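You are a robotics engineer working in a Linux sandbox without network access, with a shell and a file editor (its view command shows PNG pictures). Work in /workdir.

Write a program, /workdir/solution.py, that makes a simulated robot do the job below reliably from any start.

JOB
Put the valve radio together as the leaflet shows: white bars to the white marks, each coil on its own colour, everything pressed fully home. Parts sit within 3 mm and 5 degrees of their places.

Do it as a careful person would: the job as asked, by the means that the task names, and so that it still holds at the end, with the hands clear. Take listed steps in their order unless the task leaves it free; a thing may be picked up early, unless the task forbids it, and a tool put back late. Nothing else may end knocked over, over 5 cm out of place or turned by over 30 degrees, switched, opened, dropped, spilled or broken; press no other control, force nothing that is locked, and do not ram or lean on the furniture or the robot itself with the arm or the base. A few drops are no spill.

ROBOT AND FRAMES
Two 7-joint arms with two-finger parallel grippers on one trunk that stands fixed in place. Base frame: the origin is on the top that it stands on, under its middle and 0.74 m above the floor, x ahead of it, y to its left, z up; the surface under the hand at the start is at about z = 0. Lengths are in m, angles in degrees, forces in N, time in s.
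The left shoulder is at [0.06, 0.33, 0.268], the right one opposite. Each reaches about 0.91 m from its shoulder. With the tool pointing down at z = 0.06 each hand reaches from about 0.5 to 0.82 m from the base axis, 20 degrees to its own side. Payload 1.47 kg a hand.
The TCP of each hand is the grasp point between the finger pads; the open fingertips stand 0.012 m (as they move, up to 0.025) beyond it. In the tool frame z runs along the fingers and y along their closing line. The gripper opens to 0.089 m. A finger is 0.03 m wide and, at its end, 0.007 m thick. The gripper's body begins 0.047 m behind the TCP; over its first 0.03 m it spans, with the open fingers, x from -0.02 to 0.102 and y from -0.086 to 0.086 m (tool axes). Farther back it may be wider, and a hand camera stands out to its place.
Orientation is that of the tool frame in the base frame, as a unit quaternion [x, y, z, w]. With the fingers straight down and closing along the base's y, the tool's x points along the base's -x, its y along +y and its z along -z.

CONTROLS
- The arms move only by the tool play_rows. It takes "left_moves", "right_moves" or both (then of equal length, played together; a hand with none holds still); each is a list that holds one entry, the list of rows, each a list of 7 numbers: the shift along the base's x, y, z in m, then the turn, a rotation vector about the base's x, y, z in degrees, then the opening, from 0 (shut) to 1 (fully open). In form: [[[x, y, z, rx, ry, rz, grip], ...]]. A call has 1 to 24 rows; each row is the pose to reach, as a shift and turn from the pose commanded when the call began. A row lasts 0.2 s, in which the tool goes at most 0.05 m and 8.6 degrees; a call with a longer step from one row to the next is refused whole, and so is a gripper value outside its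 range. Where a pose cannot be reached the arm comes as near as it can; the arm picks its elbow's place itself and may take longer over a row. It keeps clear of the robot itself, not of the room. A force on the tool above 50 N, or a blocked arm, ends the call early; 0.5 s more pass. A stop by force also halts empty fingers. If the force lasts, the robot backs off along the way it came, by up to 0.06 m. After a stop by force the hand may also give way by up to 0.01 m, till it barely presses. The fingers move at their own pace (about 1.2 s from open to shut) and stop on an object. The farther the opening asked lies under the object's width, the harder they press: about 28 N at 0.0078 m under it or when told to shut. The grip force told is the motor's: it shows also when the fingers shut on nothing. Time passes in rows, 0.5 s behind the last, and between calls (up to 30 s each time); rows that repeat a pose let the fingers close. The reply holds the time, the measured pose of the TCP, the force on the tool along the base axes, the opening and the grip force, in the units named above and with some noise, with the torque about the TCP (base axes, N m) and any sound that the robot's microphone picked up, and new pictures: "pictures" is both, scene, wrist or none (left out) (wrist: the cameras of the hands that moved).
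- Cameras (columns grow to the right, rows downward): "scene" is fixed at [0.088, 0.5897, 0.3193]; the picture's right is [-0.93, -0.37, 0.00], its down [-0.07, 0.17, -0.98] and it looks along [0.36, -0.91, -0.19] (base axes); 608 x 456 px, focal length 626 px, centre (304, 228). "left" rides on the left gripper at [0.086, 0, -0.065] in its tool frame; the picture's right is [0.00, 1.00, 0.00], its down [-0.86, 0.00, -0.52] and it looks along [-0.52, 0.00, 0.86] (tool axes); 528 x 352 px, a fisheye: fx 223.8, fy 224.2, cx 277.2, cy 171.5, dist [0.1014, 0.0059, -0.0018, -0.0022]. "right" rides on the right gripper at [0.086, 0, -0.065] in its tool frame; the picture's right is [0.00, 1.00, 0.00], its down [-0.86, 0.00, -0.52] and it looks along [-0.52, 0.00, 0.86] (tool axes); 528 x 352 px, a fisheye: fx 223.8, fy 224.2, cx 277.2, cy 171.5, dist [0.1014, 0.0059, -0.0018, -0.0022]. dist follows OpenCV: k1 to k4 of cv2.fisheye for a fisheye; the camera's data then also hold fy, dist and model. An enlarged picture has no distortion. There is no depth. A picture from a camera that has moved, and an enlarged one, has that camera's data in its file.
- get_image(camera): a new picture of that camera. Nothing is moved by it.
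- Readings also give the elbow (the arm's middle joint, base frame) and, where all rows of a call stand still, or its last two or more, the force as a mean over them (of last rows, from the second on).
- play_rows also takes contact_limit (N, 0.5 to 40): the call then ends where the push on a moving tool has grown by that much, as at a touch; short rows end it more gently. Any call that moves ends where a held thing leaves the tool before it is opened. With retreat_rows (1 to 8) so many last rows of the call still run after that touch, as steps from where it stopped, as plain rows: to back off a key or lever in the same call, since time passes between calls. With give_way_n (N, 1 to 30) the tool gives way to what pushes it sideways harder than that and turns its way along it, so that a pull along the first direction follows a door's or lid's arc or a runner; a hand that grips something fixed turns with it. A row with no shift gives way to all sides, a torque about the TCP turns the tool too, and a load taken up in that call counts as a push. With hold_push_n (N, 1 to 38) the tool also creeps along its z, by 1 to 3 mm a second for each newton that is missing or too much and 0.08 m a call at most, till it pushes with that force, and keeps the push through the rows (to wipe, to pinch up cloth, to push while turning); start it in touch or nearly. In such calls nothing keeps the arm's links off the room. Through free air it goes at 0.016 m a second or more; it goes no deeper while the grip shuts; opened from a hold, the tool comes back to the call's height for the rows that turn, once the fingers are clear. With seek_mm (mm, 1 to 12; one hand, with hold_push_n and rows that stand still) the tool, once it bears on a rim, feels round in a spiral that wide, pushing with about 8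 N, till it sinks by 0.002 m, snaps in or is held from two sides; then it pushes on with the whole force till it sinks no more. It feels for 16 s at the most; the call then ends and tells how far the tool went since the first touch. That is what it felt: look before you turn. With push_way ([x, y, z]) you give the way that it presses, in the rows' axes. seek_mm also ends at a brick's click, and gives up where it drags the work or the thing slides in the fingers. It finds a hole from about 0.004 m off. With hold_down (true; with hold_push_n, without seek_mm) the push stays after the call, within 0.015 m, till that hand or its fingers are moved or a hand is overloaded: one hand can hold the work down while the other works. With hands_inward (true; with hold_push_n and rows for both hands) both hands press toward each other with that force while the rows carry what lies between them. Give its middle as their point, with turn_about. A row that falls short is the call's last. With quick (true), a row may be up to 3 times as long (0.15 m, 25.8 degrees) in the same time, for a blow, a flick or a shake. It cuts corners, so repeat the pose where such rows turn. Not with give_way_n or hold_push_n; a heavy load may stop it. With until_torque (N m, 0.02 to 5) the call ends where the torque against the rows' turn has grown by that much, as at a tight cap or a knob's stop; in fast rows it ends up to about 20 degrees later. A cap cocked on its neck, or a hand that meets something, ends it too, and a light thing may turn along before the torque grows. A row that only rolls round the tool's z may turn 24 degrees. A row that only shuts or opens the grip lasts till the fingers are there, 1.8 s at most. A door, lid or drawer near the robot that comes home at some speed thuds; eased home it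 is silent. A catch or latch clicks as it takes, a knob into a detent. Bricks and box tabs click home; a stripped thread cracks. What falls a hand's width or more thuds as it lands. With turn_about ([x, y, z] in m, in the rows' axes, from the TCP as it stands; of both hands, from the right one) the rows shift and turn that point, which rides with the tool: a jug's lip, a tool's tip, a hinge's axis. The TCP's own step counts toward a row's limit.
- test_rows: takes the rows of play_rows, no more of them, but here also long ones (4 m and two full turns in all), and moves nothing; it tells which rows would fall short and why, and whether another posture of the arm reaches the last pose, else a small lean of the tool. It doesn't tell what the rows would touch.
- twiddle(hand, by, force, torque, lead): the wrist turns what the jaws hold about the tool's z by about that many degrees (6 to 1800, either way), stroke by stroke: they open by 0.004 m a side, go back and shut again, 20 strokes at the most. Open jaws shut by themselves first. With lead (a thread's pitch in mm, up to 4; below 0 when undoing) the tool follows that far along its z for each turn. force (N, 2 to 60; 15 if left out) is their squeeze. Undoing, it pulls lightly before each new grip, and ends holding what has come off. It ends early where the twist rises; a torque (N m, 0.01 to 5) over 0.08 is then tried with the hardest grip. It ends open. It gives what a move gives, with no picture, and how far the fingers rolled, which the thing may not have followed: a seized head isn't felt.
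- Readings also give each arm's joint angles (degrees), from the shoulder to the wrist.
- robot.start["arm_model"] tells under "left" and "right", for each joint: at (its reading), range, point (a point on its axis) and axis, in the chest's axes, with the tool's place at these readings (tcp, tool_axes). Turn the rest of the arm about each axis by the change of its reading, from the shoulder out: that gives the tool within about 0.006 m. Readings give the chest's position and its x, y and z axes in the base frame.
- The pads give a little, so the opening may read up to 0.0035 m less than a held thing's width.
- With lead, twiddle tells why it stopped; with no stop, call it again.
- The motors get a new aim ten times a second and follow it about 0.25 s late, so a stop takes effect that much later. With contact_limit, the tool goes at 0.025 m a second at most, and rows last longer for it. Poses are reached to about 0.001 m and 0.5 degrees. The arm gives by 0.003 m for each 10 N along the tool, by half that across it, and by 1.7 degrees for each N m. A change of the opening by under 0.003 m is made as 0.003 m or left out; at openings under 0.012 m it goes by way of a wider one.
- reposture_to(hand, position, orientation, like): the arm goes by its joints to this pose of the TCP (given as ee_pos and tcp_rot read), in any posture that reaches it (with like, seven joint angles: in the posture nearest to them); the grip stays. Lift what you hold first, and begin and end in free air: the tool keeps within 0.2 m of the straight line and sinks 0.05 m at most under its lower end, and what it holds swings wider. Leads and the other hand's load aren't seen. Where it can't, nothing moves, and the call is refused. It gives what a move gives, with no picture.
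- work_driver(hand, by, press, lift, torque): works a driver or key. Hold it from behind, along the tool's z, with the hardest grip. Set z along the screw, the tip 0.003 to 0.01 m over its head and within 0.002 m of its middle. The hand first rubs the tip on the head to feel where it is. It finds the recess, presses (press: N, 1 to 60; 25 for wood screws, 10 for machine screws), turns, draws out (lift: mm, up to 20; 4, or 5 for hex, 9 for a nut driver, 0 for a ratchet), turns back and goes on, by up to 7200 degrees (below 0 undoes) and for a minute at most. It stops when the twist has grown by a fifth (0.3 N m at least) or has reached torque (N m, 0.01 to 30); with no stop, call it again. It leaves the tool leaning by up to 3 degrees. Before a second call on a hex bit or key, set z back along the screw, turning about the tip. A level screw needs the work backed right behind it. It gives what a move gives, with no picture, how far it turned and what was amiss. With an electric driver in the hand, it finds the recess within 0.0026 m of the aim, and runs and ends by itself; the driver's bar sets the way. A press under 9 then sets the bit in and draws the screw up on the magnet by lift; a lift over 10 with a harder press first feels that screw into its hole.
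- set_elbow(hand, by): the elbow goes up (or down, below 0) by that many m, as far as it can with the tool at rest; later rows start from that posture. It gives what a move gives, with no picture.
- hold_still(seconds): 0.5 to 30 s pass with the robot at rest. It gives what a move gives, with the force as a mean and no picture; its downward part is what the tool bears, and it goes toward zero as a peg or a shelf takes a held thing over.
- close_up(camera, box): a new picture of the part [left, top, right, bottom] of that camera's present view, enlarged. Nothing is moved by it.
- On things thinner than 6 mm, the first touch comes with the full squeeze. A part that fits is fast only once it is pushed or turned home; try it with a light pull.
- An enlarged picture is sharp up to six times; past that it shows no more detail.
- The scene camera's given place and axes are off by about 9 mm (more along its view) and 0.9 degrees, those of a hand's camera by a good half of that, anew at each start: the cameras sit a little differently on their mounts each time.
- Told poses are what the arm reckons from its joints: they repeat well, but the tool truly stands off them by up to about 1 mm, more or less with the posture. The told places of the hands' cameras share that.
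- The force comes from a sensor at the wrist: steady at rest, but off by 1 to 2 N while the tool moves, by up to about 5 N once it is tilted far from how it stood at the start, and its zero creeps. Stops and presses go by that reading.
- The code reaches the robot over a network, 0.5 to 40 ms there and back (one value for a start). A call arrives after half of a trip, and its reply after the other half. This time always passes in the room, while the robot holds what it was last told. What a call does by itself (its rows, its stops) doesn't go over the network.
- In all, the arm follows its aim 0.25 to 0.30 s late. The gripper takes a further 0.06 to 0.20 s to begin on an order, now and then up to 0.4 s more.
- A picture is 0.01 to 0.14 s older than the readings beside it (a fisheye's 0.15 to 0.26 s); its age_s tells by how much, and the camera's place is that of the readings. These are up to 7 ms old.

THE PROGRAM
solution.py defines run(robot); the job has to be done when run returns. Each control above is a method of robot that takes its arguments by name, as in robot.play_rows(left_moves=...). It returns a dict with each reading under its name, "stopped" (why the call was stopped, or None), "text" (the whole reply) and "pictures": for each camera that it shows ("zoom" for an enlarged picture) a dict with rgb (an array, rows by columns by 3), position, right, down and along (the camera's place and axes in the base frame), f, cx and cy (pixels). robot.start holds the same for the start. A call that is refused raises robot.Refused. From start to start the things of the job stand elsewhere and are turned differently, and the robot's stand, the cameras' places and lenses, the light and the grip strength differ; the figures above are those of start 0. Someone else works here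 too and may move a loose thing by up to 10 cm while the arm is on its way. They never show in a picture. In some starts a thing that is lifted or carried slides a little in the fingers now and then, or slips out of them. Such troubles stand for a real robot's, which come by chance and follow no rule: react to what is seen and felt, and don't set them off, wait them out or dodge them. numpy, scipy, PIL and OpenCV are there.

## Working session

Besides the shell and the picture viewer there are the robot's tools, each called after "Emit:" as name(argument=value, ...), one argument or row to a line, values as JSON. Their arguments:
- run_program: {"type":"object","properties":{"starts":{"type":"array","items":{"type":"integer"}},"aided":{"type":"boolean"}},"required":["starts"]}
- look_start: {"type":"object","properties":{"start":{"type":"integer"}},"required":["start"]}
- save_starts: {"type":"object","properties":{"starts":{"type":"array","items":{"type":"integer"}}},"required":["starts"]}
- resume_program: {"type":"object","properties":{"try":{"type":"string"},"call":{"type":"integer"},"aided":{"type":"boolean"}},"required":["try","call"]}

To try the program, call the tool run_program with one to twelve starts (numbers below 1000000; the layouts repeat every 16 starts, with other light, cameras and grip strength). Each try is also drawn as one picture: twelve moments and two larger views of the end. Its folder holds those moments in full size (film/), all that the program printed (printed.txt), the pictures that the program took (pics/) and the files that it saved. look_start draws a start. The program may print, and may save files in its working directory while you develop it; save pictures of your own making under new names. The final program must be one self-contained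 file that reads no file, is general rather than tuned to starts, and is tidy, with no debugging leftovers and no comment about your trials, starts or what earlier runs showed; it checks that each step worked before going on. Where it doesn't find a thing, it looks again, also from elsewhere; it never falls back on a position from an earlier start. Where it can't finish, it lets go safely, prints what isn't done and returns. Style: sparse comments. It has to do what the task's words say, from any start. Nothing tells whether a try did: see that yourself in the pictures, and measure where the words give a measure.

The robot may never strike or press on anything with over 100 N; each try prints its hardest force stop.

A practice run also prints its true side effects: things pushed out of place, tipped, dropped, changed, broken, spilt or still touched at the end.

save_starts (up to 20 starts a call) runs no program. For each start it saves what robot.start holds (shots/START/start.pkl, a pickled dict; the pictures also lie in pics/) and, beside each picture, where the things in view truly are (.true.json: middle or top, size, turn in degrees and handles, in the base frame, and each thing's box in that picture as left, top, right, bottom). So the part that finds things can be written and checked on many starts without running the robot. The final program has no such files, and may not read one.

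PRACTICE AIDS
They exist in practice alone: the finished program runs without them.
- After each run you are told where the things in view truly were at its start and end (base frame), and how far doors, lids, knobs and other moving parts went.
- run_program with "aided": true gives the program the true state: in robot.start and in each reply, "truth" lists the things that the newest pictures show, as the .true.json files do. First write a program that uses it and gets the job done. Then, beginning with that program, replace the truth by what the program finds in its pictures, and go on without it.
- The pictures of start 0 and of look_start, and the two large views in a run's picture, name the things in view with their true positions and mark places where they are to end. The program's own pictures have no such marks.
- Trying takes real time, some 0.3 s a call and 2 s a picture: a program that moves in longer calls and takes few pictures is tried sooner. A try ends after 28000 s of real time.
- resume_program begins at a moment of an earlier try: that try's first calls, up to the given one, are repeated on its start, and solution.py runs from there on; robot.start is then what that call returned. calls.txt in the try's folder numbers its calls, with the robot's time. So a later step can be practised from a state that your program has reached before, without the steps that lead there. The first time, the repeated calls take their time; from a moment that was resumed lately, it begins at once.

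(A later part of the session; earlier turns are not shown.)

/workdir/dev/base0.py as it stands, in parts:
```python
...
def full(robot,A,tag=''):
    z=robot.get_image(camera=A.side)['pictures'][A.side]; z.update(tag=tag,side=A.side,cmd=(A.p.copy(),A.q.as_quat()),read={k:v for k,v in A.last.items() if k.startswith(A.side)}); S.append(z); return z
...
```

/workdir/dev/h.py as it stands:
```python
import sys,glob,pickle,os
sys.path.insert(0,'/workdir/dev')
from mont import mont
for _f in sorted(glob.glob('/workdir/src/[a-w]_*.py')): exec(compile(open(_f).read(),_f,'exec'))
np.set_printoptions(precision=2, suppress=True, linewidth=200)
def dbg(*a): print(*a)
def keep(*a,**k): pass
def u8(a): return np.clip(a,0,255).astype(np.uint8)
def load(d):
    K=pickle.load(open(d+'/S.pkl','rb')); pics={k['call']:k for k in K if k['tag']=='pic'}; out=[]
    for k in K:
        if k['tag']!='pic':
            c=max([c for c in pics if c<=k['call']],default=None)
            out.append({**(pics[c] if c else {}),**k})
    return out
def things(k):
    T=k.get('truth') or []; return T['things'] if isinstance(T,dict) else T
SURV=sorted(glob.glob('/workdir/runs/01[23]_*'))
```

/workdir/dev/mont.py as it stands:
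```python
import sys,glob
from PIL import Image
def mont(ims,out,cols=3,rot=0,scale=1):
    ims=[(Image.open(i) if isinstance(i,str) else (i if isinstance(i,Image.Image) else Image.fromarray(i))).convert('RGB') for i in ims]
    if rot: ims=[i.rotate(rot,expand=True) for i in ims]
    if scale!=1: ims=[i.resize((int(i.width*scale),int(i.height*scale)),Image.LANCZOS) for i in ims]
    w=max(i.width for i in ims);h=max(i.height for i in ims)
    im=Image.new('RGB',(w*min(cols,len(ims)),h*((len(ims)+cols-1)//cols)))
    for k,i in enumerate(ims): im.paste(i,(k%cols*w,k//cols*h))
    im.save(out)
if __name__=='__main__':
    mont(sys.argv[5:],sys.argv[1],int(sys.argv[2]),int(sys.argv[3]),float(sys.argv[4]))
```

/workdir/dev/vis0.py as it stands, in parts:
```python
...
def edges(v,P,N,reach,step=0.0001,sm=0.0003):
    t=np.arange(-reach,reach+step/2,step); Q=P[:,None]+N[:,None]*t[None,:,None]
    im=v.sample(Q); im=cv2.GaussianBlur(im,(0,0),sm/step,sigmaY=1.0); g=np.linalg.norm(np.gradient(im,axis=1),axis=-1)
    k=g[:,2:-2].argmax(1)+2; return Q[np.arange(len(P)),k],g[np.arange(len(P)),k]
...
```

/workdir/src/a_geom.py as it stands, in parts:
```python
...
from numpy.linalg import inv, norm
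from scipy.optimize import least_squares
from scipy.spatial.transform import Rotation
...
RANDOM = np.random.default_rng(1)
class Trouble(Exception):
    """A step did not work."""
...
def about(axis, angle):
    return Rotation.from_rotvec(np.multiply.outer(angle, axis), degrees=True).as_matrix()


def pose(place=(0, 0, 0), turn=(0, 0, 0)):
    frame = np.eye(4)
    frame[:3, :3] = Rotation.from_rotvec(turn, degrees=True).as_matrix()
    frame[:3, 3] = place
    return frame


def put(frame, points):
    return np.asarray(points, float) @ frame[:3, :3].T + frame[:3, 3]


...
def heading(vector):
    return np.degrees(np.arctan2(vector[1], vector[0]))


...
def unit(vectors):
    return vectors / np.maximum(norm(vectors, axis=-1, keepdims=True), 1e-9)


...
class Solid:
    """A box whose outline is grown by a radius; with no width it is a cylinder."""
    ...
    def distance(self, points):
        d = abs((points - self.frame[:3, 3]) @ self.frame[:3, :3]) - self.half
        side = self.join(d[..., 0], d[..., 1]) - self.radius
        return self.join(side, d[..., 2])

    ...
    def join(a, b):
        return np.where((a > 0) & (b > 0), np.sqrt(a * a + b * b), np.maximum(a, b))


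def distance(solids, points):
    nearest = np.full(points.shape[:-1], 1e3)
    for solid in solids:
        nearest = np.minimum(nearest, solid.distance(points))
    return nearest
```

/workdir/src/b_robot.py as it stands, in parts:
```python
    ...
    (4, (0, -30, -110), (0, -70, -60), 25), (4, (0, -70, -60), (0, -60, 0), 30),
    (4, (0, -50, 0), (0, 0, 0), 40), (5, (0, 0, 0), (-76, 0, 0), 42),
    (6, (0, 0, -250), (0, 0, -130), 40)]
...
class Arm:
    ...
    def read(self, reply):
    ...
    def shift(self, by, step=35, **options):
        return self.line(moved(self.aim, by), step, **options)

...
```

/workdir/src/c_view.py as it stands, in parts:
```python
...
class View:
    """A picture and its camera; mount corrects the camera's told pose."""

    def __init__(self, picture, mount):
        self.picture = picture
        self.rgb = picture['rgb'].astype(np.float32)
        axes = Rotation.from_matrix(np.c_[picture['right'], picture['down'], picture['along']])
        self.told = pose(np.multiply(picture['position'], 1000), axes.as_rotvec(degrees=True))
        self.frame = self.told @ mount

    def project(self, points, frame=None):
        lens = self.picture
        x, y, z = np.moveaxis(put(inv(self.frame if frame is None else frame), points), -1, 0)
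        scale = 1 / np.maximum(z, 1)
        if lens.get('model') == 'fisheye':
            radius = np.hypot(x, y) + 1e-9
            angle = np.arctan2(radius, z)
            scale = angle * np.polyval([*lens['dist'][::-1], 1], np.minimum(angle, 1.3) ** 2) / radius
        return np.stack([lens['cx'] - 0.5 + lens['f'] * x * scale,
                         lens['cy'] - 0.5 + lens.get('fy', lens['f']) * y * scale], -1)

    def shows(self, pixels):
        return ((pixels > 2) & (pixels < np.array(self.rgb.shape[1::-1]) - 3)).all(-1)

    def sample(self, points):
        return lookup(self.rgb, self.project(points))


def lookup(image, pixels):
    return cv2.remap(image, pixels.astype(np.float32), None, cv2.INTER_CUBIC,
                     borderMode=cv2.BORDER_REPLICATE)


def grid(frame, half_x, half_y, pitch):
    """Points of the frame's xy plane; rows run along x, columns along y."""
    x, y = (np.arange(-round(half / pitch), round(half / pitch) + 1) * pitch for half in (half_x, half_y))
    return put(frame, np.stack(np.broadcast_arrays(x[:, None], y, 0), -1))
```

View /workdir/v/a.png

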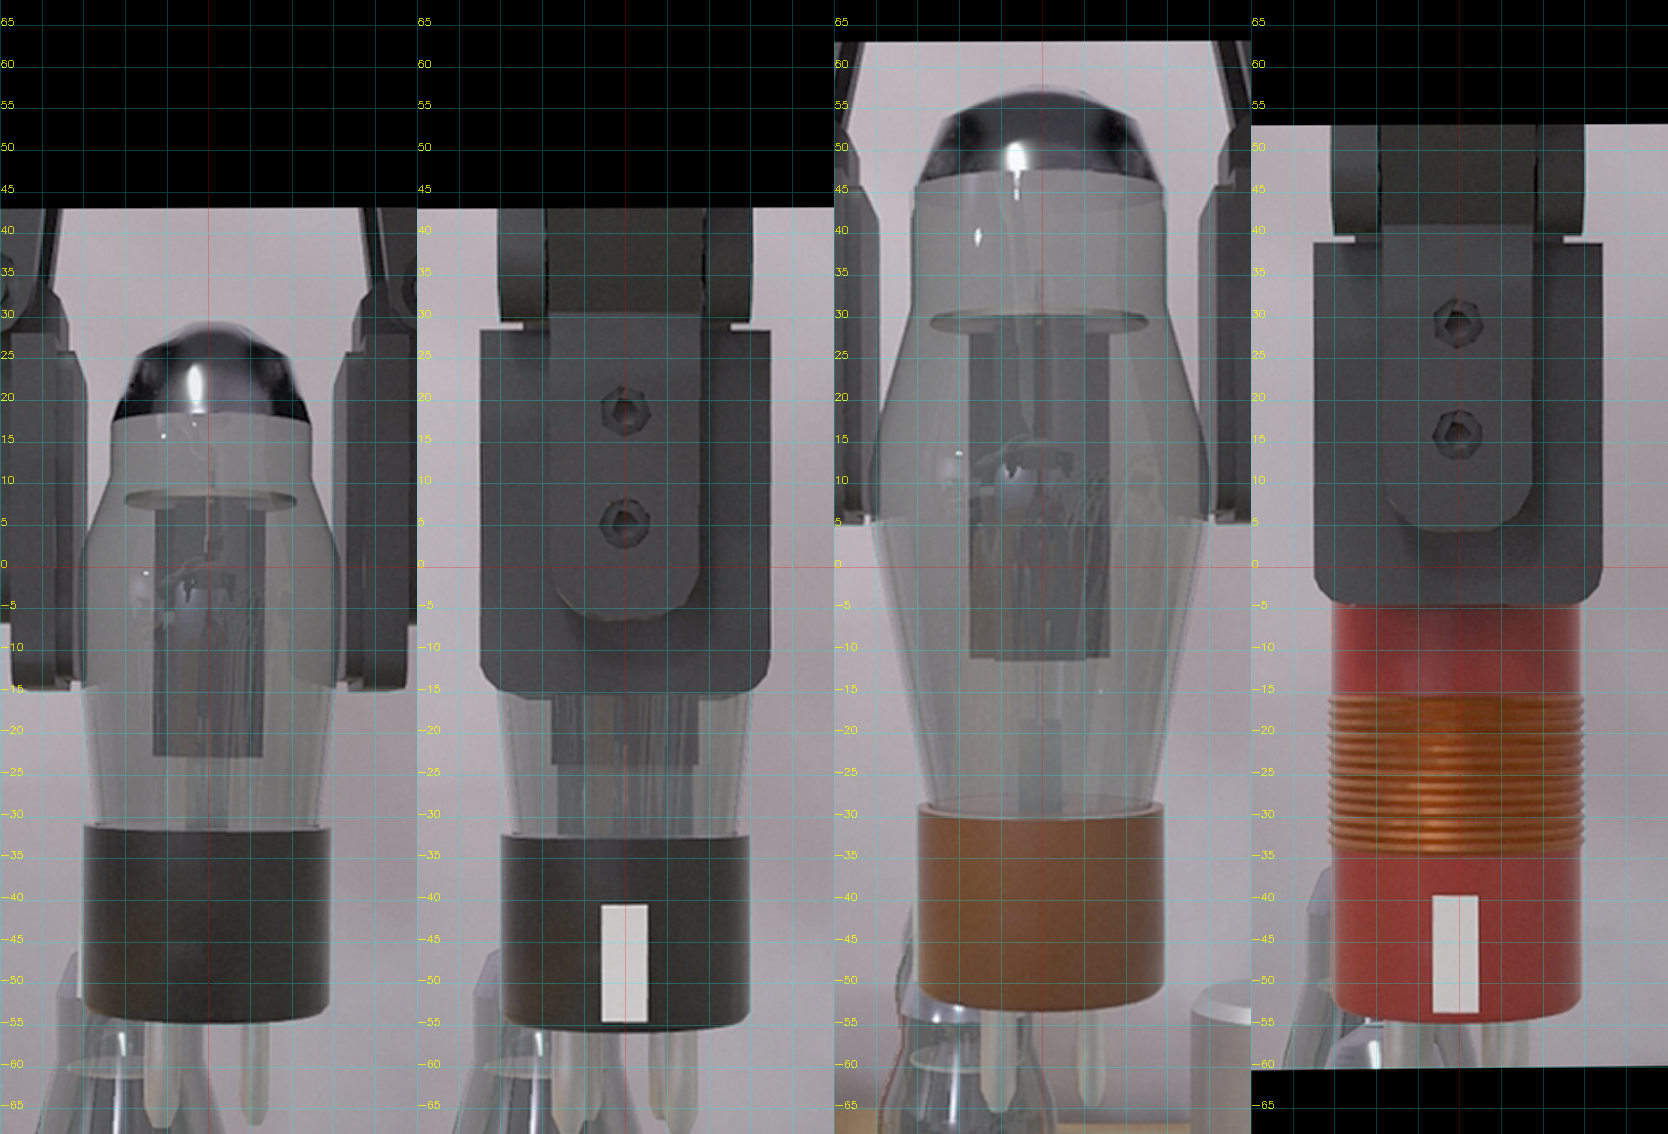

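```bash
cd /workdir; python - <<'E'
s=open('src/c_view.py').read()
s=s.replace("""        self.frame = self.told @ mount
""","""        self.frame = self.told @ mount
        soft = cv2.GaussianBlur(np.log(self.rgb + 30), (0, 0), 0.9)
        self.slopes = np.gradient(soft, axis=(1, 0))
        self.grain = 0.002 + 3 * np.percentile(norm(self.slopes[0], axis=-1), 35)
""")
open('src/c_view.py','w').write(s)
E
cat > src/d_shape.py <<'E'
# ---------------------------------------------------------------- the kit

BLACK, BROWN, RED, GREEN = (42, 39, 38), (112, 64, 42), (165, 45, 42), (48, 118, 62)
COPPER, METAL, GOLD, CREAM = (185, 100, 50), (155, 148, 150), (160, 120, 55), (195, 180, 160)
MAROON, YELLOW, WOOD, BLUE = (88, 54, 44), (180, 145, 40), (165, 118, 75), (102, 115, 124)


class Shape:
    """Edges (point, tangent, two normals, sharp) and paint (point, normal, colour) of a thing."""

    def __init__(self, *blocks):
        self.blocks = blocks
        self.edges, self.paint = np.zeros((0, 5, 3)), np.zeros((0, 3, 3))

    def solids(self, frame, grow=0):
        return [Solid(frame, (-x, -y, low - grow), (x, y, high + grow), radius + grow)
                for x, y, low, high, radius in self.blocks]

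    def add(self, name, *columns):
        rows = np.stack(np.broadcast_arrays(*columns), -2).reshape(-1, len(columns), 3)
        setattr(self, name, np.r_[getattr(self, name), rows])

    def turned(self, *profile, centre=(0, 0, 0)):
        """Adds a round body; each row is z, radius, whether it shows as a ring, colour above it."""
        out = about(Z, np.arange(0, 360, 5.)) @ X
        rings = [centre + z * Z + radius * out for z, radius, *_ in profile]
        normals = [unit(np.cross(np.cross(Z, out), b - a)) for a, b in zip(rings, rings[1:])]
        for (_, _, sharp, colour), a, b, below, above in zip(
                profile, rings, rings[1:], [-Z] + normals, normals):
            count = int(norm(b[0] - a[0]) / 1.5) + 1
            skin = a + (b - a) * ((np.arange(count) + 0.5) / count)[:, None, None]
            self.add('edges', a, np.cross(Z, out), below, above, sharp)
            self.add('edges', skin, unit(b - a), above @ about(Z, 2.5), above @ about(Z, -2.5), 0)
            if colour:
                self.add('paint', skin[count // 2 % 2::2, ::3], above[::3], colour)
        return self

    def line(self, a, b, *normals):
        points = np.linspace(a, b, min(int(norm(np.subtract(b, a))), 80) + 2)[1:-1]
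        self.add('edges', points, unit(np.subtract(b, a)), normals[0], normals[-1], 1)

    def box(self, low, high, colour):
        centre, half = np.add(low, high) / 2, np.subtract(high, low) / 2
        faces = [X, Y, Z, -X, -Y, -Z]
        for i, a in enumerate(faces):
            u, v = half * faces[i - 1], half * faces[i - 2]
            spots = np.array(list(product(np.linspace(-0.8, 0.8, 6), repeat=2)))
            self.add('paint', centre + half * a + spots @ [u, v], a, colour)
            for b in faces[:i]:
                if not a @ b:
                    middle, reach = centre + half * (a + b), half * np.cross(a, b)
                    self.line(middle - reach, middle + reach, a, b)
        return self


def valve(colour, height, radius):
    waist, neck = 0.5 * height + 7.5, 0.725 * radius
    shoulder = 0.69 * height + 7
    return Shape((0, 0, 0, 30, 15), (0, 0, 30, shoulder - 5, radius), (0, 0, 30, height, neck + 1)).turned(
        (0, 15, 1, colour), (22, 15, 1, None), (22, 13.2, 0, None), (waist, radius, 0, None),
        (waist + 8.5, 0.9 * radius, 0, None), (shoulder, neck, 0, None),
        (height - 11.7, neck - 0.2, 1, None), (height - 4, 0.76 * neck, 0, None),
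        (height - 1, 0.37 * neck, 0, None), (height, 0, 0, None))


def coil(colour):
    return Shape((0, 0, 0, 56, 15.3)).turned(
        (0, 15, 1, colour), (19, 15.2, 1, COPPER), (37, 15.2, 1, colour), (56, 15, 1, colour),
        (56, 0, 0, None))


def knob(colour, radius, cap):
    return Shape((0, 0, 0, 19, radius)).turned(
        (0, radius, 1, colour), (16.5, radius, 0, colour), (18.5, radius - 2, 1, colour),
        (18.6, cap, 1, GOLD), (19, 0, 0, None))


def block(colour, x, y, height):
    return Shape((x, y, 0, height, 0)).box((-x, -y, 0), (x, y, height), colour)


@dataclass(eq=False)
class Kind:
    name: str
    shape: Shape
    seats: list  # where its foot rests on the chassis when it is home
    slots: list  # where it stands in the rack
    hold: float  # height at which the pads bear
    depth: float  # how far beyond the TCP they do so
    stroke: float  # from first touch to home
    period: int  # turn after which it fits again; 0 if any turn fits


SMALL = Kind('small valve', valve(BLACK, 82, 16.5), [(55, 104, 45), (55, 38, 45), (55, -28, 45)],
             [(31, -93), (31, -33), (31, 93)], 49, 11, 13, 360)
BIG = Kind('big valve', valve(BROWN, 108, 21), [(55, -98, 45)], [(31, 31)], 61, 12, 13, 360)
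RED_COIL = Kind('red coil', coil(RED), [(0, 96, 50)], [(-31, 31)], 46, 12, 13, 360)
GREEN_COIL = Kind('green coil', coil(GREEN), [(0, 19, 50)], [(-31, -93)], 46, 12, 13, 360)
CAN = Kind('can', Shape((0, 0, 0, 73, 23)).turned(
    (0, 23.2, 1, METAL), (2, 22.5, 0, METAL), (70, 22.5, 1, METAL), (73, 19.3, 1, METAL),
    (73, 0, 0, None)), [(0, 96, 42), (0, 19, 42)], [], 57, 8, 8, 0)
CRYSTAL = Kind('crystal', block(MAROON, 6, 10.5, 29), [(0, -49, 45)], [(-31, -33)], 21, 15, 10, 180)
PLUG = Kind('plug', block(YELLOW, 8, 10.5, 19), [(0, -104, 45)], [(-31, 93)], 13, 17, 10, 180)
BLACK_KNOB = Kind('black knob', knob(BLACK, 19, 10.5), [(-57, -11, 45.5)], [], 11, 18, 10.5, 0)
CREAM_KNOB = Kind('cream knob', knob(CREAM, 12, 6.5), [(-57, 93, 45.5), (-57, -97, 45.5)], [],
                  11, 18, 10.5, 0)
KINDS = [SMALL, BIG, RED_COIL, GREEN_COIL, CAN, CRYSTAL, PLUG, BLACK_KNOB, CREAM_KNOB]

RACK = block(WOOD, 56, 120, 20)
PINS = [(6, 4.5, 0), (6, -4.5, 0), (-5, 6.5, 0), (-5, -6.5, 0)]
HOLES = np.array([np.add(seat, pin) for kind in KINDS[:4] for seat in kind.seats for pin in PINS]
                 + [(0, y, 45) for y in (-42.75, -55.25, -99, -109)]) + 0.2 * Z
DISCS = ([(*seat, 18.5, BLACK) for seat in SMALL.seats]
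         + [(55, -98, 45, 18.5, BROWN), (0, 96, 50, 20, RED), (0, 19, 50, 20, GREEN),
            (-57, -11, 41, 26.4, CREAM)])
CHASSIS = block(BLUE, 85, 135, 40)
for *_centre, _radius, _colour in DISCS:
    CHASSIS.turned((0, _radius, 1, _colour), (0, 12, 0, None), centre=_centre)
for _centre in CRYSTAL.seats + PLUG.seats:
    CHASSIS.box(np.add(_centre, (-11, -13, -1)), np.add(_centre, (11, 13, 0)), CREAM)


E
cat > src/e_fit.py <<'E'
# ---------------------------------------------------------------- fitting shapes to pictures

def in_sight(view, points, screens):
    rays = unit(view.frame[:3, 3] - points)
    reach = np.minimum(np.arange(2, 170, 4), norm(view.frame[:3, 3] - points, axis=1)[:, None] - 25)
    clear = distance(screens, points[:, None] + reach[..., None] * rays[:, None]).min(1) > 0
    return clear & view.shows(view.project(points))


def outline(view, shape, frame, screens):
    """The shape's visible edge points in its own frame, their pixels and their normals there."""
    point, tangent, a, b, sharp = shape.edges.transpose(1, 0, 2)
    ray = put(inv(frame), view.frame[:3, 3]) - point
    a, b = (a * ray).sum(1) > 0, (b * ray).sum(1) > 0
    seen = np.flatnonzero((a != b) | (a & (sharp[:, 0] > 0)))
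    seen = seen[in_sight(view, put(frame, point[seen]), screens + shape.solids(frame, -4))]
    pixels = view.project(put(frame, point[seen]))
    along = unit(view.project(put(frame, point[seen] + 0.1 * tangent[seen])) - pixels)
    return point[seen], pixels, along[:, ::-1] * (1, -1)


def edge_peaks(view, pixels, normals, offsets):
    """Strength and exact offset of the edges met on a walk along each normal."""
    if not len(pixels):
        return np.zeros((2, 0, len(offsets)))
    walk = pixels[:, None] + offsets[:, None] * normals[:, None]
    gx, gy = (lookup(slope, walk) for slope in view.slopes)
    nx, ny = normals.T[..., None, None]
    across, along = norm(gx * nx + gy * ny, axis=-1), norm(gx * ny - gy * nx, axis=-1)
    before, after = np.roll(across, 1, 1), np.roll(across, -1, 1)
    peak = (across >= before) & (across > after) & (abs(offsets) < offsets[-1])
    strength = np.maximum(across - 1.5 * along, 0) ** 1.5
    fraction = 0.5 * (after - before) / np.maximum(2 * across - before - after, 1e-9)
    return peak * strength / (strength + view.grain ** 1.5), offsets + peak * fraction


def fit(views, shape, frame, spans, screens=(), pivot=None):
    """Moves the shape onto the edges in the views; gives its frame and the share of edges found.

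    The spans say how far it may shift along and turn about the axes of the pivot frame."""
    pivot = frame if pivot is None else pivot
    basis = np.diag(spans)[np.flatnonzero(spans)]
    state, quality = np.zeros(len(basis)), 0

    def placed(values):
        return pivot @ pose(*np.split(values @ basis, 2)) @ inv(pivot) @ frame

    for stage in range(6):
        here, motions, found = placed(state), [], []
        outlines = [outline(view, shape, here, list(screens)) for view in views]
        for view, (points, pixels, normals) in zip(views, outlines):
            motions.append(np.transpose([
                ((view.project(put(placed(state + step), points)) - pixels) * normals).sum(1) / 0.01
                for step in 0.01 * np.eye(len(basis))]))
        motion = np.concatenate(motions)
        if len(motion) < 20:
            return frame, 0
        reach = max(np.percentile(norm(motion, axis=1), 90) * 0.4 ** stage, 4)
        offsets = np.arange(-int(1.3 * reach) - 3, int(1.3 * reach) + 4)
        strength, offset = np.concatenate(
            [edge_peaks(view, *seen[1:], offsets) for view, seen in zip(views, outlines)], 1)
        if stage < 4:
            blur = max(reach * 0.04 * len(basis), 1.5)
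            bump = -(np.arange(-int(blur), int(blur) + 1) / blur) ** 2
            table = grey_dilation(strength, structure=bump[None], mode='constant')
            spread = inv(np.eye(len(basis)) * 3 + 5 * motion.T @ motion / len(motion) / reach ** 2)
            steps = RANDOM.multivariate_normal(0 * state, spread * (3 if stage == 0 else 1), 4000)
            steps[0] = 0
            at = np.rint(steps @ motion.T - offsets[0]).astype(int).clip(0, len(offsets) - 1)
            score = table[np.arange(len(motion)), at].mean(1) - 0.02 * ((state + steps) ** 2).sum(1)
            step = steps[score.argmax()]
        else:
            step = 0 * state
            for blur in 1.5, 1, 1, 0.7, 0.7, 0.7:
                weight = strength * np.exp(-0.5 * ((offset - (motion @ step)[:, None]) / blur) ** 2)
                step = np.linalg.solve(motion.T * weight.sum(1) @ motion + 10 * np.eye(len(basis)),
                                       motion.T @ (weight * offset).sum(1) - 10 * state)
            quality = (strength * (abs(offset - (motion @ step)[:, None]) < 1.5)).max(1).mean()
        state = state + step
    return placed(state), quality


# ---------------------------------------------------------------- the chassis

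def find_chassis(view):
    pitch = 3
    spots = grid(pose(), 85, 135, pitch)
    template = np.full(spots.shape, BLUE, np.float32)
    plates = [(*seat, 13, CREAM) for seat in CRYSTAL.seats + PLUG.seats]
    for x, y, _, radius, colour in DISCS + plates:
        template[norm(spots - (x, y, 0), axis=-1) < radius] = colour
    best = 0, None
    for yaw in range(-180, 180, 4):
        points = grid(pose((320, -200, 43), yaw * Z), 400, 400, pitch)
        match = cv2.matchTemplate(view.sample(points), template, cv2.TM_CCOEFF_NORMED)
        _, score, _, (column, row) = cv2.minMaxLoc(match)
        if score > best[0]:
            centre = points[row + spots.shape[0] // 2, column + spots.shape[1] // 2]
            best = score, pose(centre * (1, 1, 0), yaw * Z)
    dbg('chassis match', best[0])
    return fit([view], CHASSIS, best[1], (6, 6, 0, 0, 0, 4))[0] if best[0] > 0.55 else None


def hole_centre(view, centre):
    """The point about which the picture is round, or None."""
    for _ in range(6):
        points = grid(pose(centre), 5.4, 5.4, 0.2)
        gx, gy = np.gradient(cv2.GaussianBlur(view.sample(points), (0, 0), 1), axis=(0, 1))
        offset = (points - centre)[..., None, :2]
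        weight = np.sqrt(((4.5 - norm(offset, axis=-1)) / 0.6).clip(0, 1))
        rows = np.stack([gy * weight, -gx * weight], -1)
        misses, rows = (rows * offset).sum(-1).ravel(), rows.reshape(-1, 2)
        centre = centre + np.r_[np.linalg.lstsq(rows, misses, rcond=None)[0], 0]
    return centre if (misses ** 2).sum() < 0.35 * (rows ** 2).sum() - 1 else None


def find_holes(view, chassis, screens=()):
    holes = put(chassis, HOLES)
    centres = {i: hole_centre(view, holes[i]) for i in np.flatnonzero(in_sight(view, holes, screens))}
    good = [i for i, centre in centres.items() if centre is not None and norm(centre - holes[i]) < 3]
    return HOLES[good], np.array([centres[i] for i in good]).reshape(-1, 3)


def calibrate(views, chassis):
    """Solves for the camera's mount and the chassis from the socket holes in several views."""
    seen = []
    for view in views:
        holes, centres = find_holes(view, fit([view], CHASSIS, chassis, (20, 20, 10, 0, 0, 3))[0])
        seen.append((holes, view.project(centres)))

    def misses(values):
        mount, shift, *sways = (pose(*pair) for pair in values.reshape(-1, 2, 3))
        return np.concatenate(
            [(view.project(put(chassis @ shift, holes), view.told @ sway @ mount) - pixels).ravel() / 0.1
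             for view, sway, (holes, pixels) in zip(views, sways, seen)]
            + [values[8:11] / (1, 0.1, 0.1), (values[12:].reshape(-1, 2, 3) / [[0.2], [0.025]]).ravel()])

    result = least_squares(misses, np.zeros(12 + 6 * len(views)), x_scale='jac')
    result = least_squares(misses, result.x, loss='soft_l1', x_scale='jac', max_nfev=40)
    mount, shift, *sways = result.x.reshape(-1, 2, 3)
    dbg('calib', [len(s[0]) for s in seen], mount.ravel(), (chassis @ pose(*shift))[:3, 3], shift[1], np.median(abs(result.fun)), abs(np.array(sways)).max((0, 2)))
    if sum(len(holes) > 7 for holes, _ in seen) < 4 or abs(np.array(sways)).max() > 1:
        raise Trouble('the views of the chassis do not agree')
    return pose(*mount), chassis @ pose(*shift)


E
sed -i 's/^from scipy.optimize import least_squares/from scipy.ndimage import grey_dilation\nfrom scipy.optimize import least_squares/' src/a_geom.py
cat >> dev/h.py <<'E'
def draw(v,items,scale=1):
    im=cv2.resize(u8(v.rgb),None,fx=scale,fy=scale,interpolation=cv2.INTER_CUBIC)
    for shape,frame,*scr in items:
        for p in outline(v,shape,frame,scr[0] if scr else [])[1]:
            x,y=np.rint((p+.5)*scale-.5).astype(int); im[y,x]=(0,255,255)
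    return im
E
python - <<'E'
exec(open('dev/h.py').read())
import time
CAL={};ims=[]
for d in SURV:
    K=load(d); t=time.time(); C=find_chassis(View(K[0]['pic'],np.eye(4))); print(d[-7:],C[:3,3],heading(C[:,0]))
    V=[View(k['pic'],np.eye(4)) for k in K if k['tag']=='chassis']
    try: CAL[d]=calibrate(V,C)
    except Trouble as e: print(e)
print(time.time()-t)
pickle.dump(CAL,open('dev/cal.pkl','wb'))
mont([draw(View(v.picture,CAL[d][0]),[(CHASSIS,CAL[d][1])],1.5) for v in V[:4]],'v/a.png',2)
E
```

```text
chassis match 0.7792524695396423
start17 [334.04 -69.64   0.  ] -0.8425615171507085
calib [28, 28, 28, 28, 28] [ 1.85 -2.6  -6.01  0.36  0.51 -0.69] [323.86 -66.2    0.35] [ 0.02 -0.05  0.84] 0.212223952079853 [0.2  0.02]
chassis match 0.7602497935295105
start19 [ 265.65 -216.75    0.  ] -0.22616208266685855
calib [28, 28, 28, 28, 28] [-1.6   4.35  2.59 -0.32 -0.06 -0.28] [ 273.15 -216.02    0.32] [-0.02  0.02  0.3 ] 0.1873143886126627 [0.35 0.02]
chassis match 0.7035633325576782
start16 [318.29 -62.21   0.  ] -0.127157680045343
calib [28, 28, 28, 28, 28] [-2.58  3.26  4.17 -0.   -0.18 -0.04] [323.42 -65.94   0.12] [ 0.   -0.03  0.16] 0.18398250459682686 [0.25 0.01]
chassis match 0.7846945524215698
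start20 [ 324.48 -161.94    0.  ] -0.23709093493799221
calib [28, 28, 28, 28, 28] [-3.06 -2.95 -0.31 -0.08 -0.05 -0.2 ] [ 323.13 -166.08   -0.15] [-0.05 -0.    0.26] 0.18739193092727646 [0.15 0.03]
chassis match 0.7819633483886719
start21 [320.16 -70.6    0.  ] -0.2151881166454923
calib [27, 28, 27, 28, 27] [ 2.88  1.09 -2.31 -0.55 -0.19  0.28] [323.68 -65.51   0.55] [ 0.03 -0.05  0.08] 0.24155374337397006 [0.76 0.03]
chassis match 0.7233139872550964
start22 [327.4  -72.48   0.  ] -0.7570022160671964
calib [28, 28, 27, 28, 28] [  4.5    1.91 -10.66   0.17  -0.04  -0.3 ] [323.13 -65.58  -0.07] [0.02 0.04 0.76] 0.19245054586008337 [0.26 0.02]
chassis match 0.7317966818809509
start23 [321.48 -62.6    0.  ] -0.3204414067091735
calib [28, 28, 28, 27, 28] [-1.86  0.77 11.77  0.07  0.2  -0.12] [323.09 -65.85  -0.08] [0.02 0.02 0.28] 0.1945696619446835 [0.13 0.02]
chassis match 0.7514665722846985
start24 [331.15 -78.12   0.  ] -0.30961946050349026
calib [28, 28, 28, 28, 28] [ 5.28 -3.16 -6.7  -0.2   0.69 -0.18] [323.93 -66.15   0.07] [-0.08 -0.07  0.35] 0.1975003858706259 [0.38 0.02]
chassis match 0.7716004848480225
start25 [323.16 -74.74   0.  ] -0.3993539693749712
calib [28, 28, 28, 28, 28] [ 5.25  3.    1.2  -0.16  0.46 -0.07] [322.79 -65.8    0.2 ] [0.07 0.06 0.4 ] 0.24881276316818912 [0.25 0.03]
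chassis match 0.7522712349891663
start26 [325.34 -69.7    0.  ] -0.21416596641866645
calib [28, 28, 28, 28, 28] [  2.46  -2.69 -11.37  -0.39  -0.25  -0.09] [322.82 -65.73   0.09] [-0.03  0.    0.27] 0.22119452316360366 [0.18 0.01]
chassis match 0.7453081607818604
start27 [ 280.76 -217.16    0.  ] 0.30833109386016105
calib [28, 28, 28, 28, 28] [ 4.81 -4.44 -9.08  0.08 -0.05  0.19] [ 272.65 -215.51    0.5 ] [ 0.07  0.04 -0.32] 0.18701903385419882 [0.56 0.06]
chassis match 0.753320574760437
start29 [321.13 -69.67   0.  ] -0.21158181210160276
calib [26, 28, 27, 27, 27] [ 0.59  1.52 -2.64 -0.2   0.1   0.23] [323.07 -66.05  -0.03] [-0.01  0.02  0.2 ] 0.2313754401791357 [0.15 0.01]
chassis match 0.7887625098228455
start30 [ 270.07 -218.92    0.  ] 0.04252464068148997
calib [28, 28, 28, 28, 28] [ 1.04  3.21  4.05  0.    0.14 -0.01] [ 272.99 -215.31   -0.14] [0.05 0.   0.05] 0.19528600688659026 [0.43 0.03]
chassis match 0.7392178177833557
start31 [322.72 -68.94   0.  ] -0.15189166906019103
calib [28, 28, 28, 28, 28] [ 1.94  4.85 -5.86  0.42 -0.24  0.07] [323.   -66.11   0.16] [-0.04  0.    0.16] 0.20900640750028288 [0.25 0.03]
6.834326267242432
```

View /workdir/v/a.png

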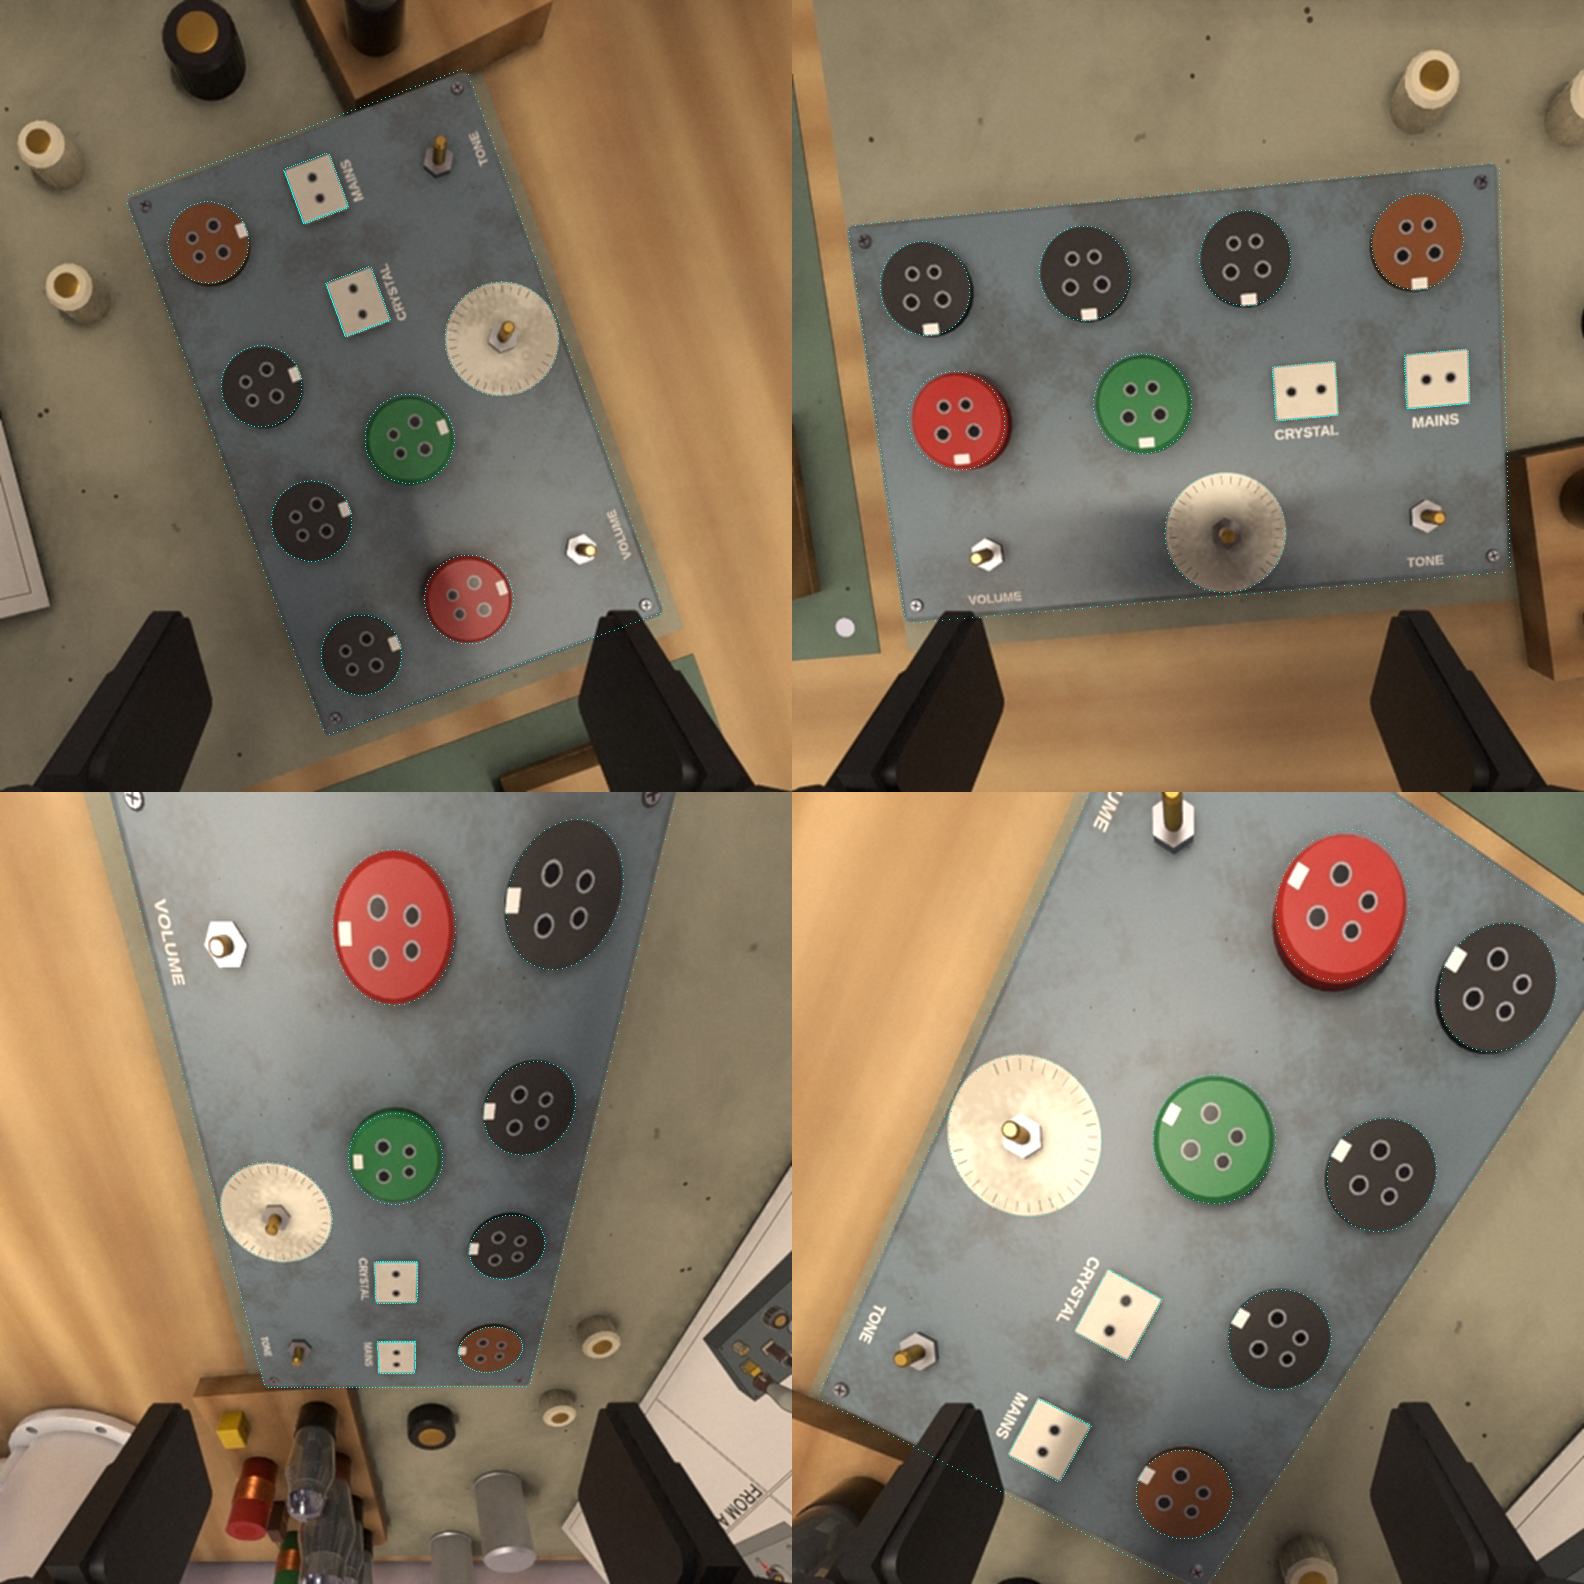

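```bash
cd /workdir; python - <<'E'
import re
s=open('src/d_shape.py').read()
for a,b in (('(55, 104, 45), (55, 38, 45), (55, -28, 45)','(55, 103, 45), (55, 37, 45), (55, -29, 45)'),('55, -98,','55, -99,'),('(0, 96,','(0, 95,'),('(0, 19, 50','(0, 18, 50'),('(0, 19, 42','(0, 18, 42'),('(0, -49,','(0, -50,'),('(0, -104,','(0, -105,'),('-57, -11,','-57, -12,'),('-57, 93,','-57, 92,'),('-57, -97,','-57, -98,'),('(-42.75, -55.25, -99, -109)','(-43.75, -56.25, -100, -110)')):
    assert a in s,a; s=s.replace(a,b)
s=s.replace("RACK = block(WOOD, 56, 120, 20)\n","RACK = block(WOOD, 56, 120, 20)\nLEAFLET = Shape().box((0, -210, -0.2), (297, 210, 0), PAPER)\n")
s=s.replace("(102, 115, 124)\n","(102, 115, 124)\nPAPER = (200, 192, 182)\n")
open('src/d_shape.py','w').write(s)
s=open('src/e_fit.py').read()
s=s.replace(".max() > 1:",".max() > 2:")
open('src/e_fit.py','w').write(s)
s=open('src/c_view.py').read()
s=s.replace("def __init__(self, picture, mount):","def __init__(self, picture, mount, gain=1):").replace("picture['rgb'].astype(np.float32)","(picture['rgb'] * gain).astype(np.float32)")
s=s.replace("mount corrects the camera's told pose.","mount corrects the told pose and gain the colours.")
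open('src/c_view.py','w').write(s)
E
cat > src/f_find.py <<'E'
def colour_gain(views, chassis):
    top = grid(chassis @ pose(40 * Z), 80, 130, 4)
    return BLUE / np.median(np.concatenate([v.sample(top)[v.shows(v.project(top))] for v in views]), 0)


# ---------------------------------------------------------------- finding things

def likeness(rgb, colour):
    tone = np.log(np.add(colour, 12))
    off = np.log(np.maximum(rgb, 0) + 12) - tone
    spread = 0.05 + 0.25 * tone.std(-1)
    return np.exp(-0.5 * (off.mean(-1) / 0.5) ** 2 - 0.5 * (off.std(-1) / spread) ** 2)


def resemblance(views, shape, turn, places):
    """How much the views look like the shape standing at each place, from 0 to 1."""
    paint = shape.paint[RANDOM.permutation(len(shape.paint))[:90]]
    edges = shape.edges[RANDOM.permutation(np.flatnonzero(shape.edges[:, 4, 0]))[:90]]
    scores = []
    for view in views:
        eyes = (view.frame[:3, 3] - places) @ turn

        def facing(points, normals):
            return (eyes @ normals.T - (points * normals).sum(1)).clip(0)

        def mean(values, pixels, weights):
            return (values * view.shows(pixels) * weights).sum(1) / (weights.sum(1) + 1e-6)

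        pixels = view.project(places[:, None] + paint[:, 0] @ turn.T)
        colour = mean(likeness(lookup(view.rgb, pixels), paint[:, 2]), pixels, facing(paint[:, 0], paint[:, 1]))
        pixels = view.project(places[:, None] + edges[:, 0] @ turn.T)
        seen = facing(edges[:, 0], edges[:, 2]) + facing(edges[:, 0], edges[:, 3]) > 0
        scores.append(colour * mean(lookup(view.edginess, pixels), pixels, seen))
    return np.sort(scores, axis=0)[-2:].mean(0)


def paint_match(views, shape, frame, screens):
    total = weights = 1e-6
    for view in views:
        points = put(frame, shape.paint[:, 0])
        weight = (unit(view.frame[:3, 3] - points) * (shape.paint[:, 1] @ frame[:3, :3].T)).sum(1).clip(0)
        weight *= in_sight(view, points, screens)
        total += weight @ likeness(view.sample(points[None])[0], shape.paint[:, 2])
        weights += weight.sum() + 0.1
    return total / weights


def search(views, shape, turns, places, screens=(), count=6):
    """The likeliest frames of the shape among the turns and places, each with its score."""
    scores = np.array([resemblance(views, shape, turn[:3, :3], places + turn[:3, 3]) for turn in turns])
    results = []
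    for _ in range(count):
        i, j = np.unravel_index(scores.argmax(), scores.shape)
        coarse = scores[i, j]
        scores[:, norm(places - places[j], axis=1) < 20] = 0
        frame, quality = fit(views, shape, pose(places[j]) @ turns[i],
                             (5, 5, 0, 0, 0, 10 * (len(turns) > 1)), screens, pose(places[j]))
        results.append((quality * paint_match(views, shape, frame, screens), frame, coarse, quality))
    return sorted(results, key=lambda result: -result[0])


def find_wall(views, chassis):
    """The y at which the yellowish bench top ends on the right."""
    points = grid(pose(chassis[:3, 3] - 480 * Y), 150, 300, 2)
    warmth = []
    for view in views:
        rgb = np.log(view.sample(points).clip(0) + 12)
        warmth.append(np.ma.masked_array(rgb[..., 1] - rgb[..., 2], ~view.shows(view.project(points))))
    warmth = np.ma.median(np.ma.concatenate(warmth), axis=0).filled(0)
    drops = [warmth[i:i + 5].mean() - warmth[max(i - 30, 0):i].max() for i in range(1, len(warmth))]
    return points[0, np.argmax(drops) + 1, 1]


E
python - <<'E'
s=open('src/c_view.py').read()
s=s.replace("""        self.grain = 0.002 + 3 * np.percentile(norm(self.slopes[0], axis=-1), 35)
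""","""        steep = np.sqrt((np.square(self.slopes)).sum((0, 3)))
        self.grain = 0.002 + 2 * np.percentile(steep, 35)
        self.edginess = cv2.dilate(steep ** 2 / (steep ** 2 + 4 * self.grain ** 2), np.ones((5, 5)))
""")
open('src/c_view.py','w').write(s)
E
cat > dev/t1.py <<'E'
exec(open('dev/h.py').read())
import time
CAL=pickle.load(open('dev/cal.pkl','rb')); ims=[]
for d in SURV:
    K=load(d); M,C=CAL[d]; C=C@pose(Y); t=time.time()
    g=colour_gain([View(k['pic'],M) for k in K if k['tag']=='chassis'],C)
    V=[View(k['pic'],M,g) for k in K if k['tag']=='parts']; O=[View(K[0]['pic'],M,g)]
    wall=find_wall(O,C); print(d[-7:],g,'wall',round(wall-C[1,3]),round(find_wall(V,C)-C[1,3]),[round(float(v.grain),3) for v in V])
    P=grid(pose(C[:3,3]+(0,-200,0)),250,280,4).reshape(-1,3)
    T=[t for k in K for t in things(k)]
    for kind,z,turns in ((CAN,0,[pose()]),(BLACK_KNOB,0,[pose()]),(CREAM_KNOB,0,[pose()]),(PLUG,20,[pose(turn=a*Z) for a in (0,45,90,135)])):
        R=search(V,kind.shape,turns,P+z*Z,count=4)
        print('   ',kind.name,' | '.join(f"{s:.2f} c{c:.2f} q{q:.2f} e{min(norm(np.multiply(t['centre'][:2],1000)-f[:2,3]) for t in T if kind.name in t['name']):.1f}" for s,f,c,q in R))
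    print(time.time()-t)
    if len(sys.argv)>1 and d==SURV[int(sys.argv[1])]: break
mont([u8(v.rgb) for v in V],'v/a.png',4)
E
python dev/t1.py 3
```

```text
start17 [1.28 1.26 1.26] wall -480 -478 [0.025, 0.025, 0.025, 0.027]
    can 0.41 c0.58 q0.63 e1.4 | 0.35 c0.48 q0.62 e1.9 | 0.10 c0.50 q0.15 e214.3 | 0.09 c0.55 q0.13 e226.6
    black knob 0.61 c0.73 q0.84 e1.1 | 0.08 c0.26 q0.31 e164.2 | 0.08 c0.27 q0.31 e78.8 | 0.04 c0.26 q0.15 e177.0
    cream knob 0.49 c0.66 q0.65 e1.0 | 0.45 c0.69 q0.63 e0.8 | 0.27 c0.52 q0.50 e76.0 | 0.06 c0.32 q0.23 e147.7
    plug 0.32 c0.56 q0.66 e0.8 | 0.10 c0.36 q0.29 e192.5 | 0.03 c0.24 q0.11 e19.7 | 0.02 c0.22 q0.11 e22.8
19.400591611862183
start19 [0.95 1.06 1.2 ] wall -480 -478 [0.021, 0.019, 0.02, 0.021]
    can 0.31 c0.44 q0.64 e1.1 | 0.28 c0.46 q0.58 e0.8 | 0.20 c0.49 q0.26 e212.0 | 0.09 c0.40 q0.14 e217.3
    black knob 0.56 c0.62 q0.91 e0.1 | 0.09 c0.30 q0.34 e309.1 | 0.04 c0.29 q0.13 e408.8 | 0.03 c0.30 q0.13 e251.4
    cream knob 0.48 c0.65 q0.70 e1.1 | 0.45 c0.46 q0.64 e0.8 | 0.21 c0.50 q0.47 e78.8 | 0.04 c0.30 q0.16 e240.2
    plug 0.27 c0.60 q0.65 e1.0 | 0.04 c0.25 q0.16 e20.8 | 0.04 c0.32 q0.30 e291.6 | 0.02 c0.15 q0.18 e22.4
21.47244620323181
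start16 [1.08 1.15 1.19] wall -478 -478 [0.023, 0.023, 0.024, 0.027]
    can 0.35 c0.47 q0.68 e1.1 | 0.34 c0.51 q0.60 e0.3 | 0.15 c0.49 q0.20 e232.2 | 0.12 c0.46 q0.18 e205.8
    black knob 0.50 c0.73 q0.80 e0.4 | 0.09 c0.30 q0.33 e105.2 | 0.09 c0.31 q0.32 e69.5 | 0.05 c0.29 q0.21 e136.7
    cream knob 0.54 c0.74 q0.68 e0.2 | 0.52 c0.75 q0.69 e0.4 | 0.22 c0.56 q0.45 e65.6 | 0.06 c0.35 q0.25 e131.8
    plug 0.36 c0.55 q0.71 e0.6 | 0.09 c0.33 q0.30 e133.9 | 0.06 c0.19 q0.33 e20.4 | 0.05 c0.17 q0.33 e178.5
22.714298248291016
start20 [0.98 1.1  1.2 ] wall -478 -478 [0.019, 0.017, 0.018, 0.019]
    can 0.13 c0.48 q0.22 e144.9 | 0.12 c0.46 q0.19 e162.6 | 0.10 c0.47 q0.19 e126.1 | 0.09 c0.47 q0.14 e124.6
    black knob 0.56 c0.71 q0.86 e0.5 | 0.08 c0.34 q0.28 e193.1 | 0.04 c0.35 q0.17 e216.7 | 0.04 c0.32 q0.19 e221.8
    cream knob 0.52 c0.68 q0.74 e0.6 | 0.45 c0.68 q0.63 e0.6 | 0.21 c0.52 q0.45 e120.3 | 0.06 c0.32 q0.25 e215.5
    plug 0.31 c0.56 q0.72 e0.0 | 0.08 c0.30 q0.30 e158.2 | 0.05 c0.19 q0.24 e20.2 | 0.03 c0.31 q0.13 e20.5
19.95903706550598
```

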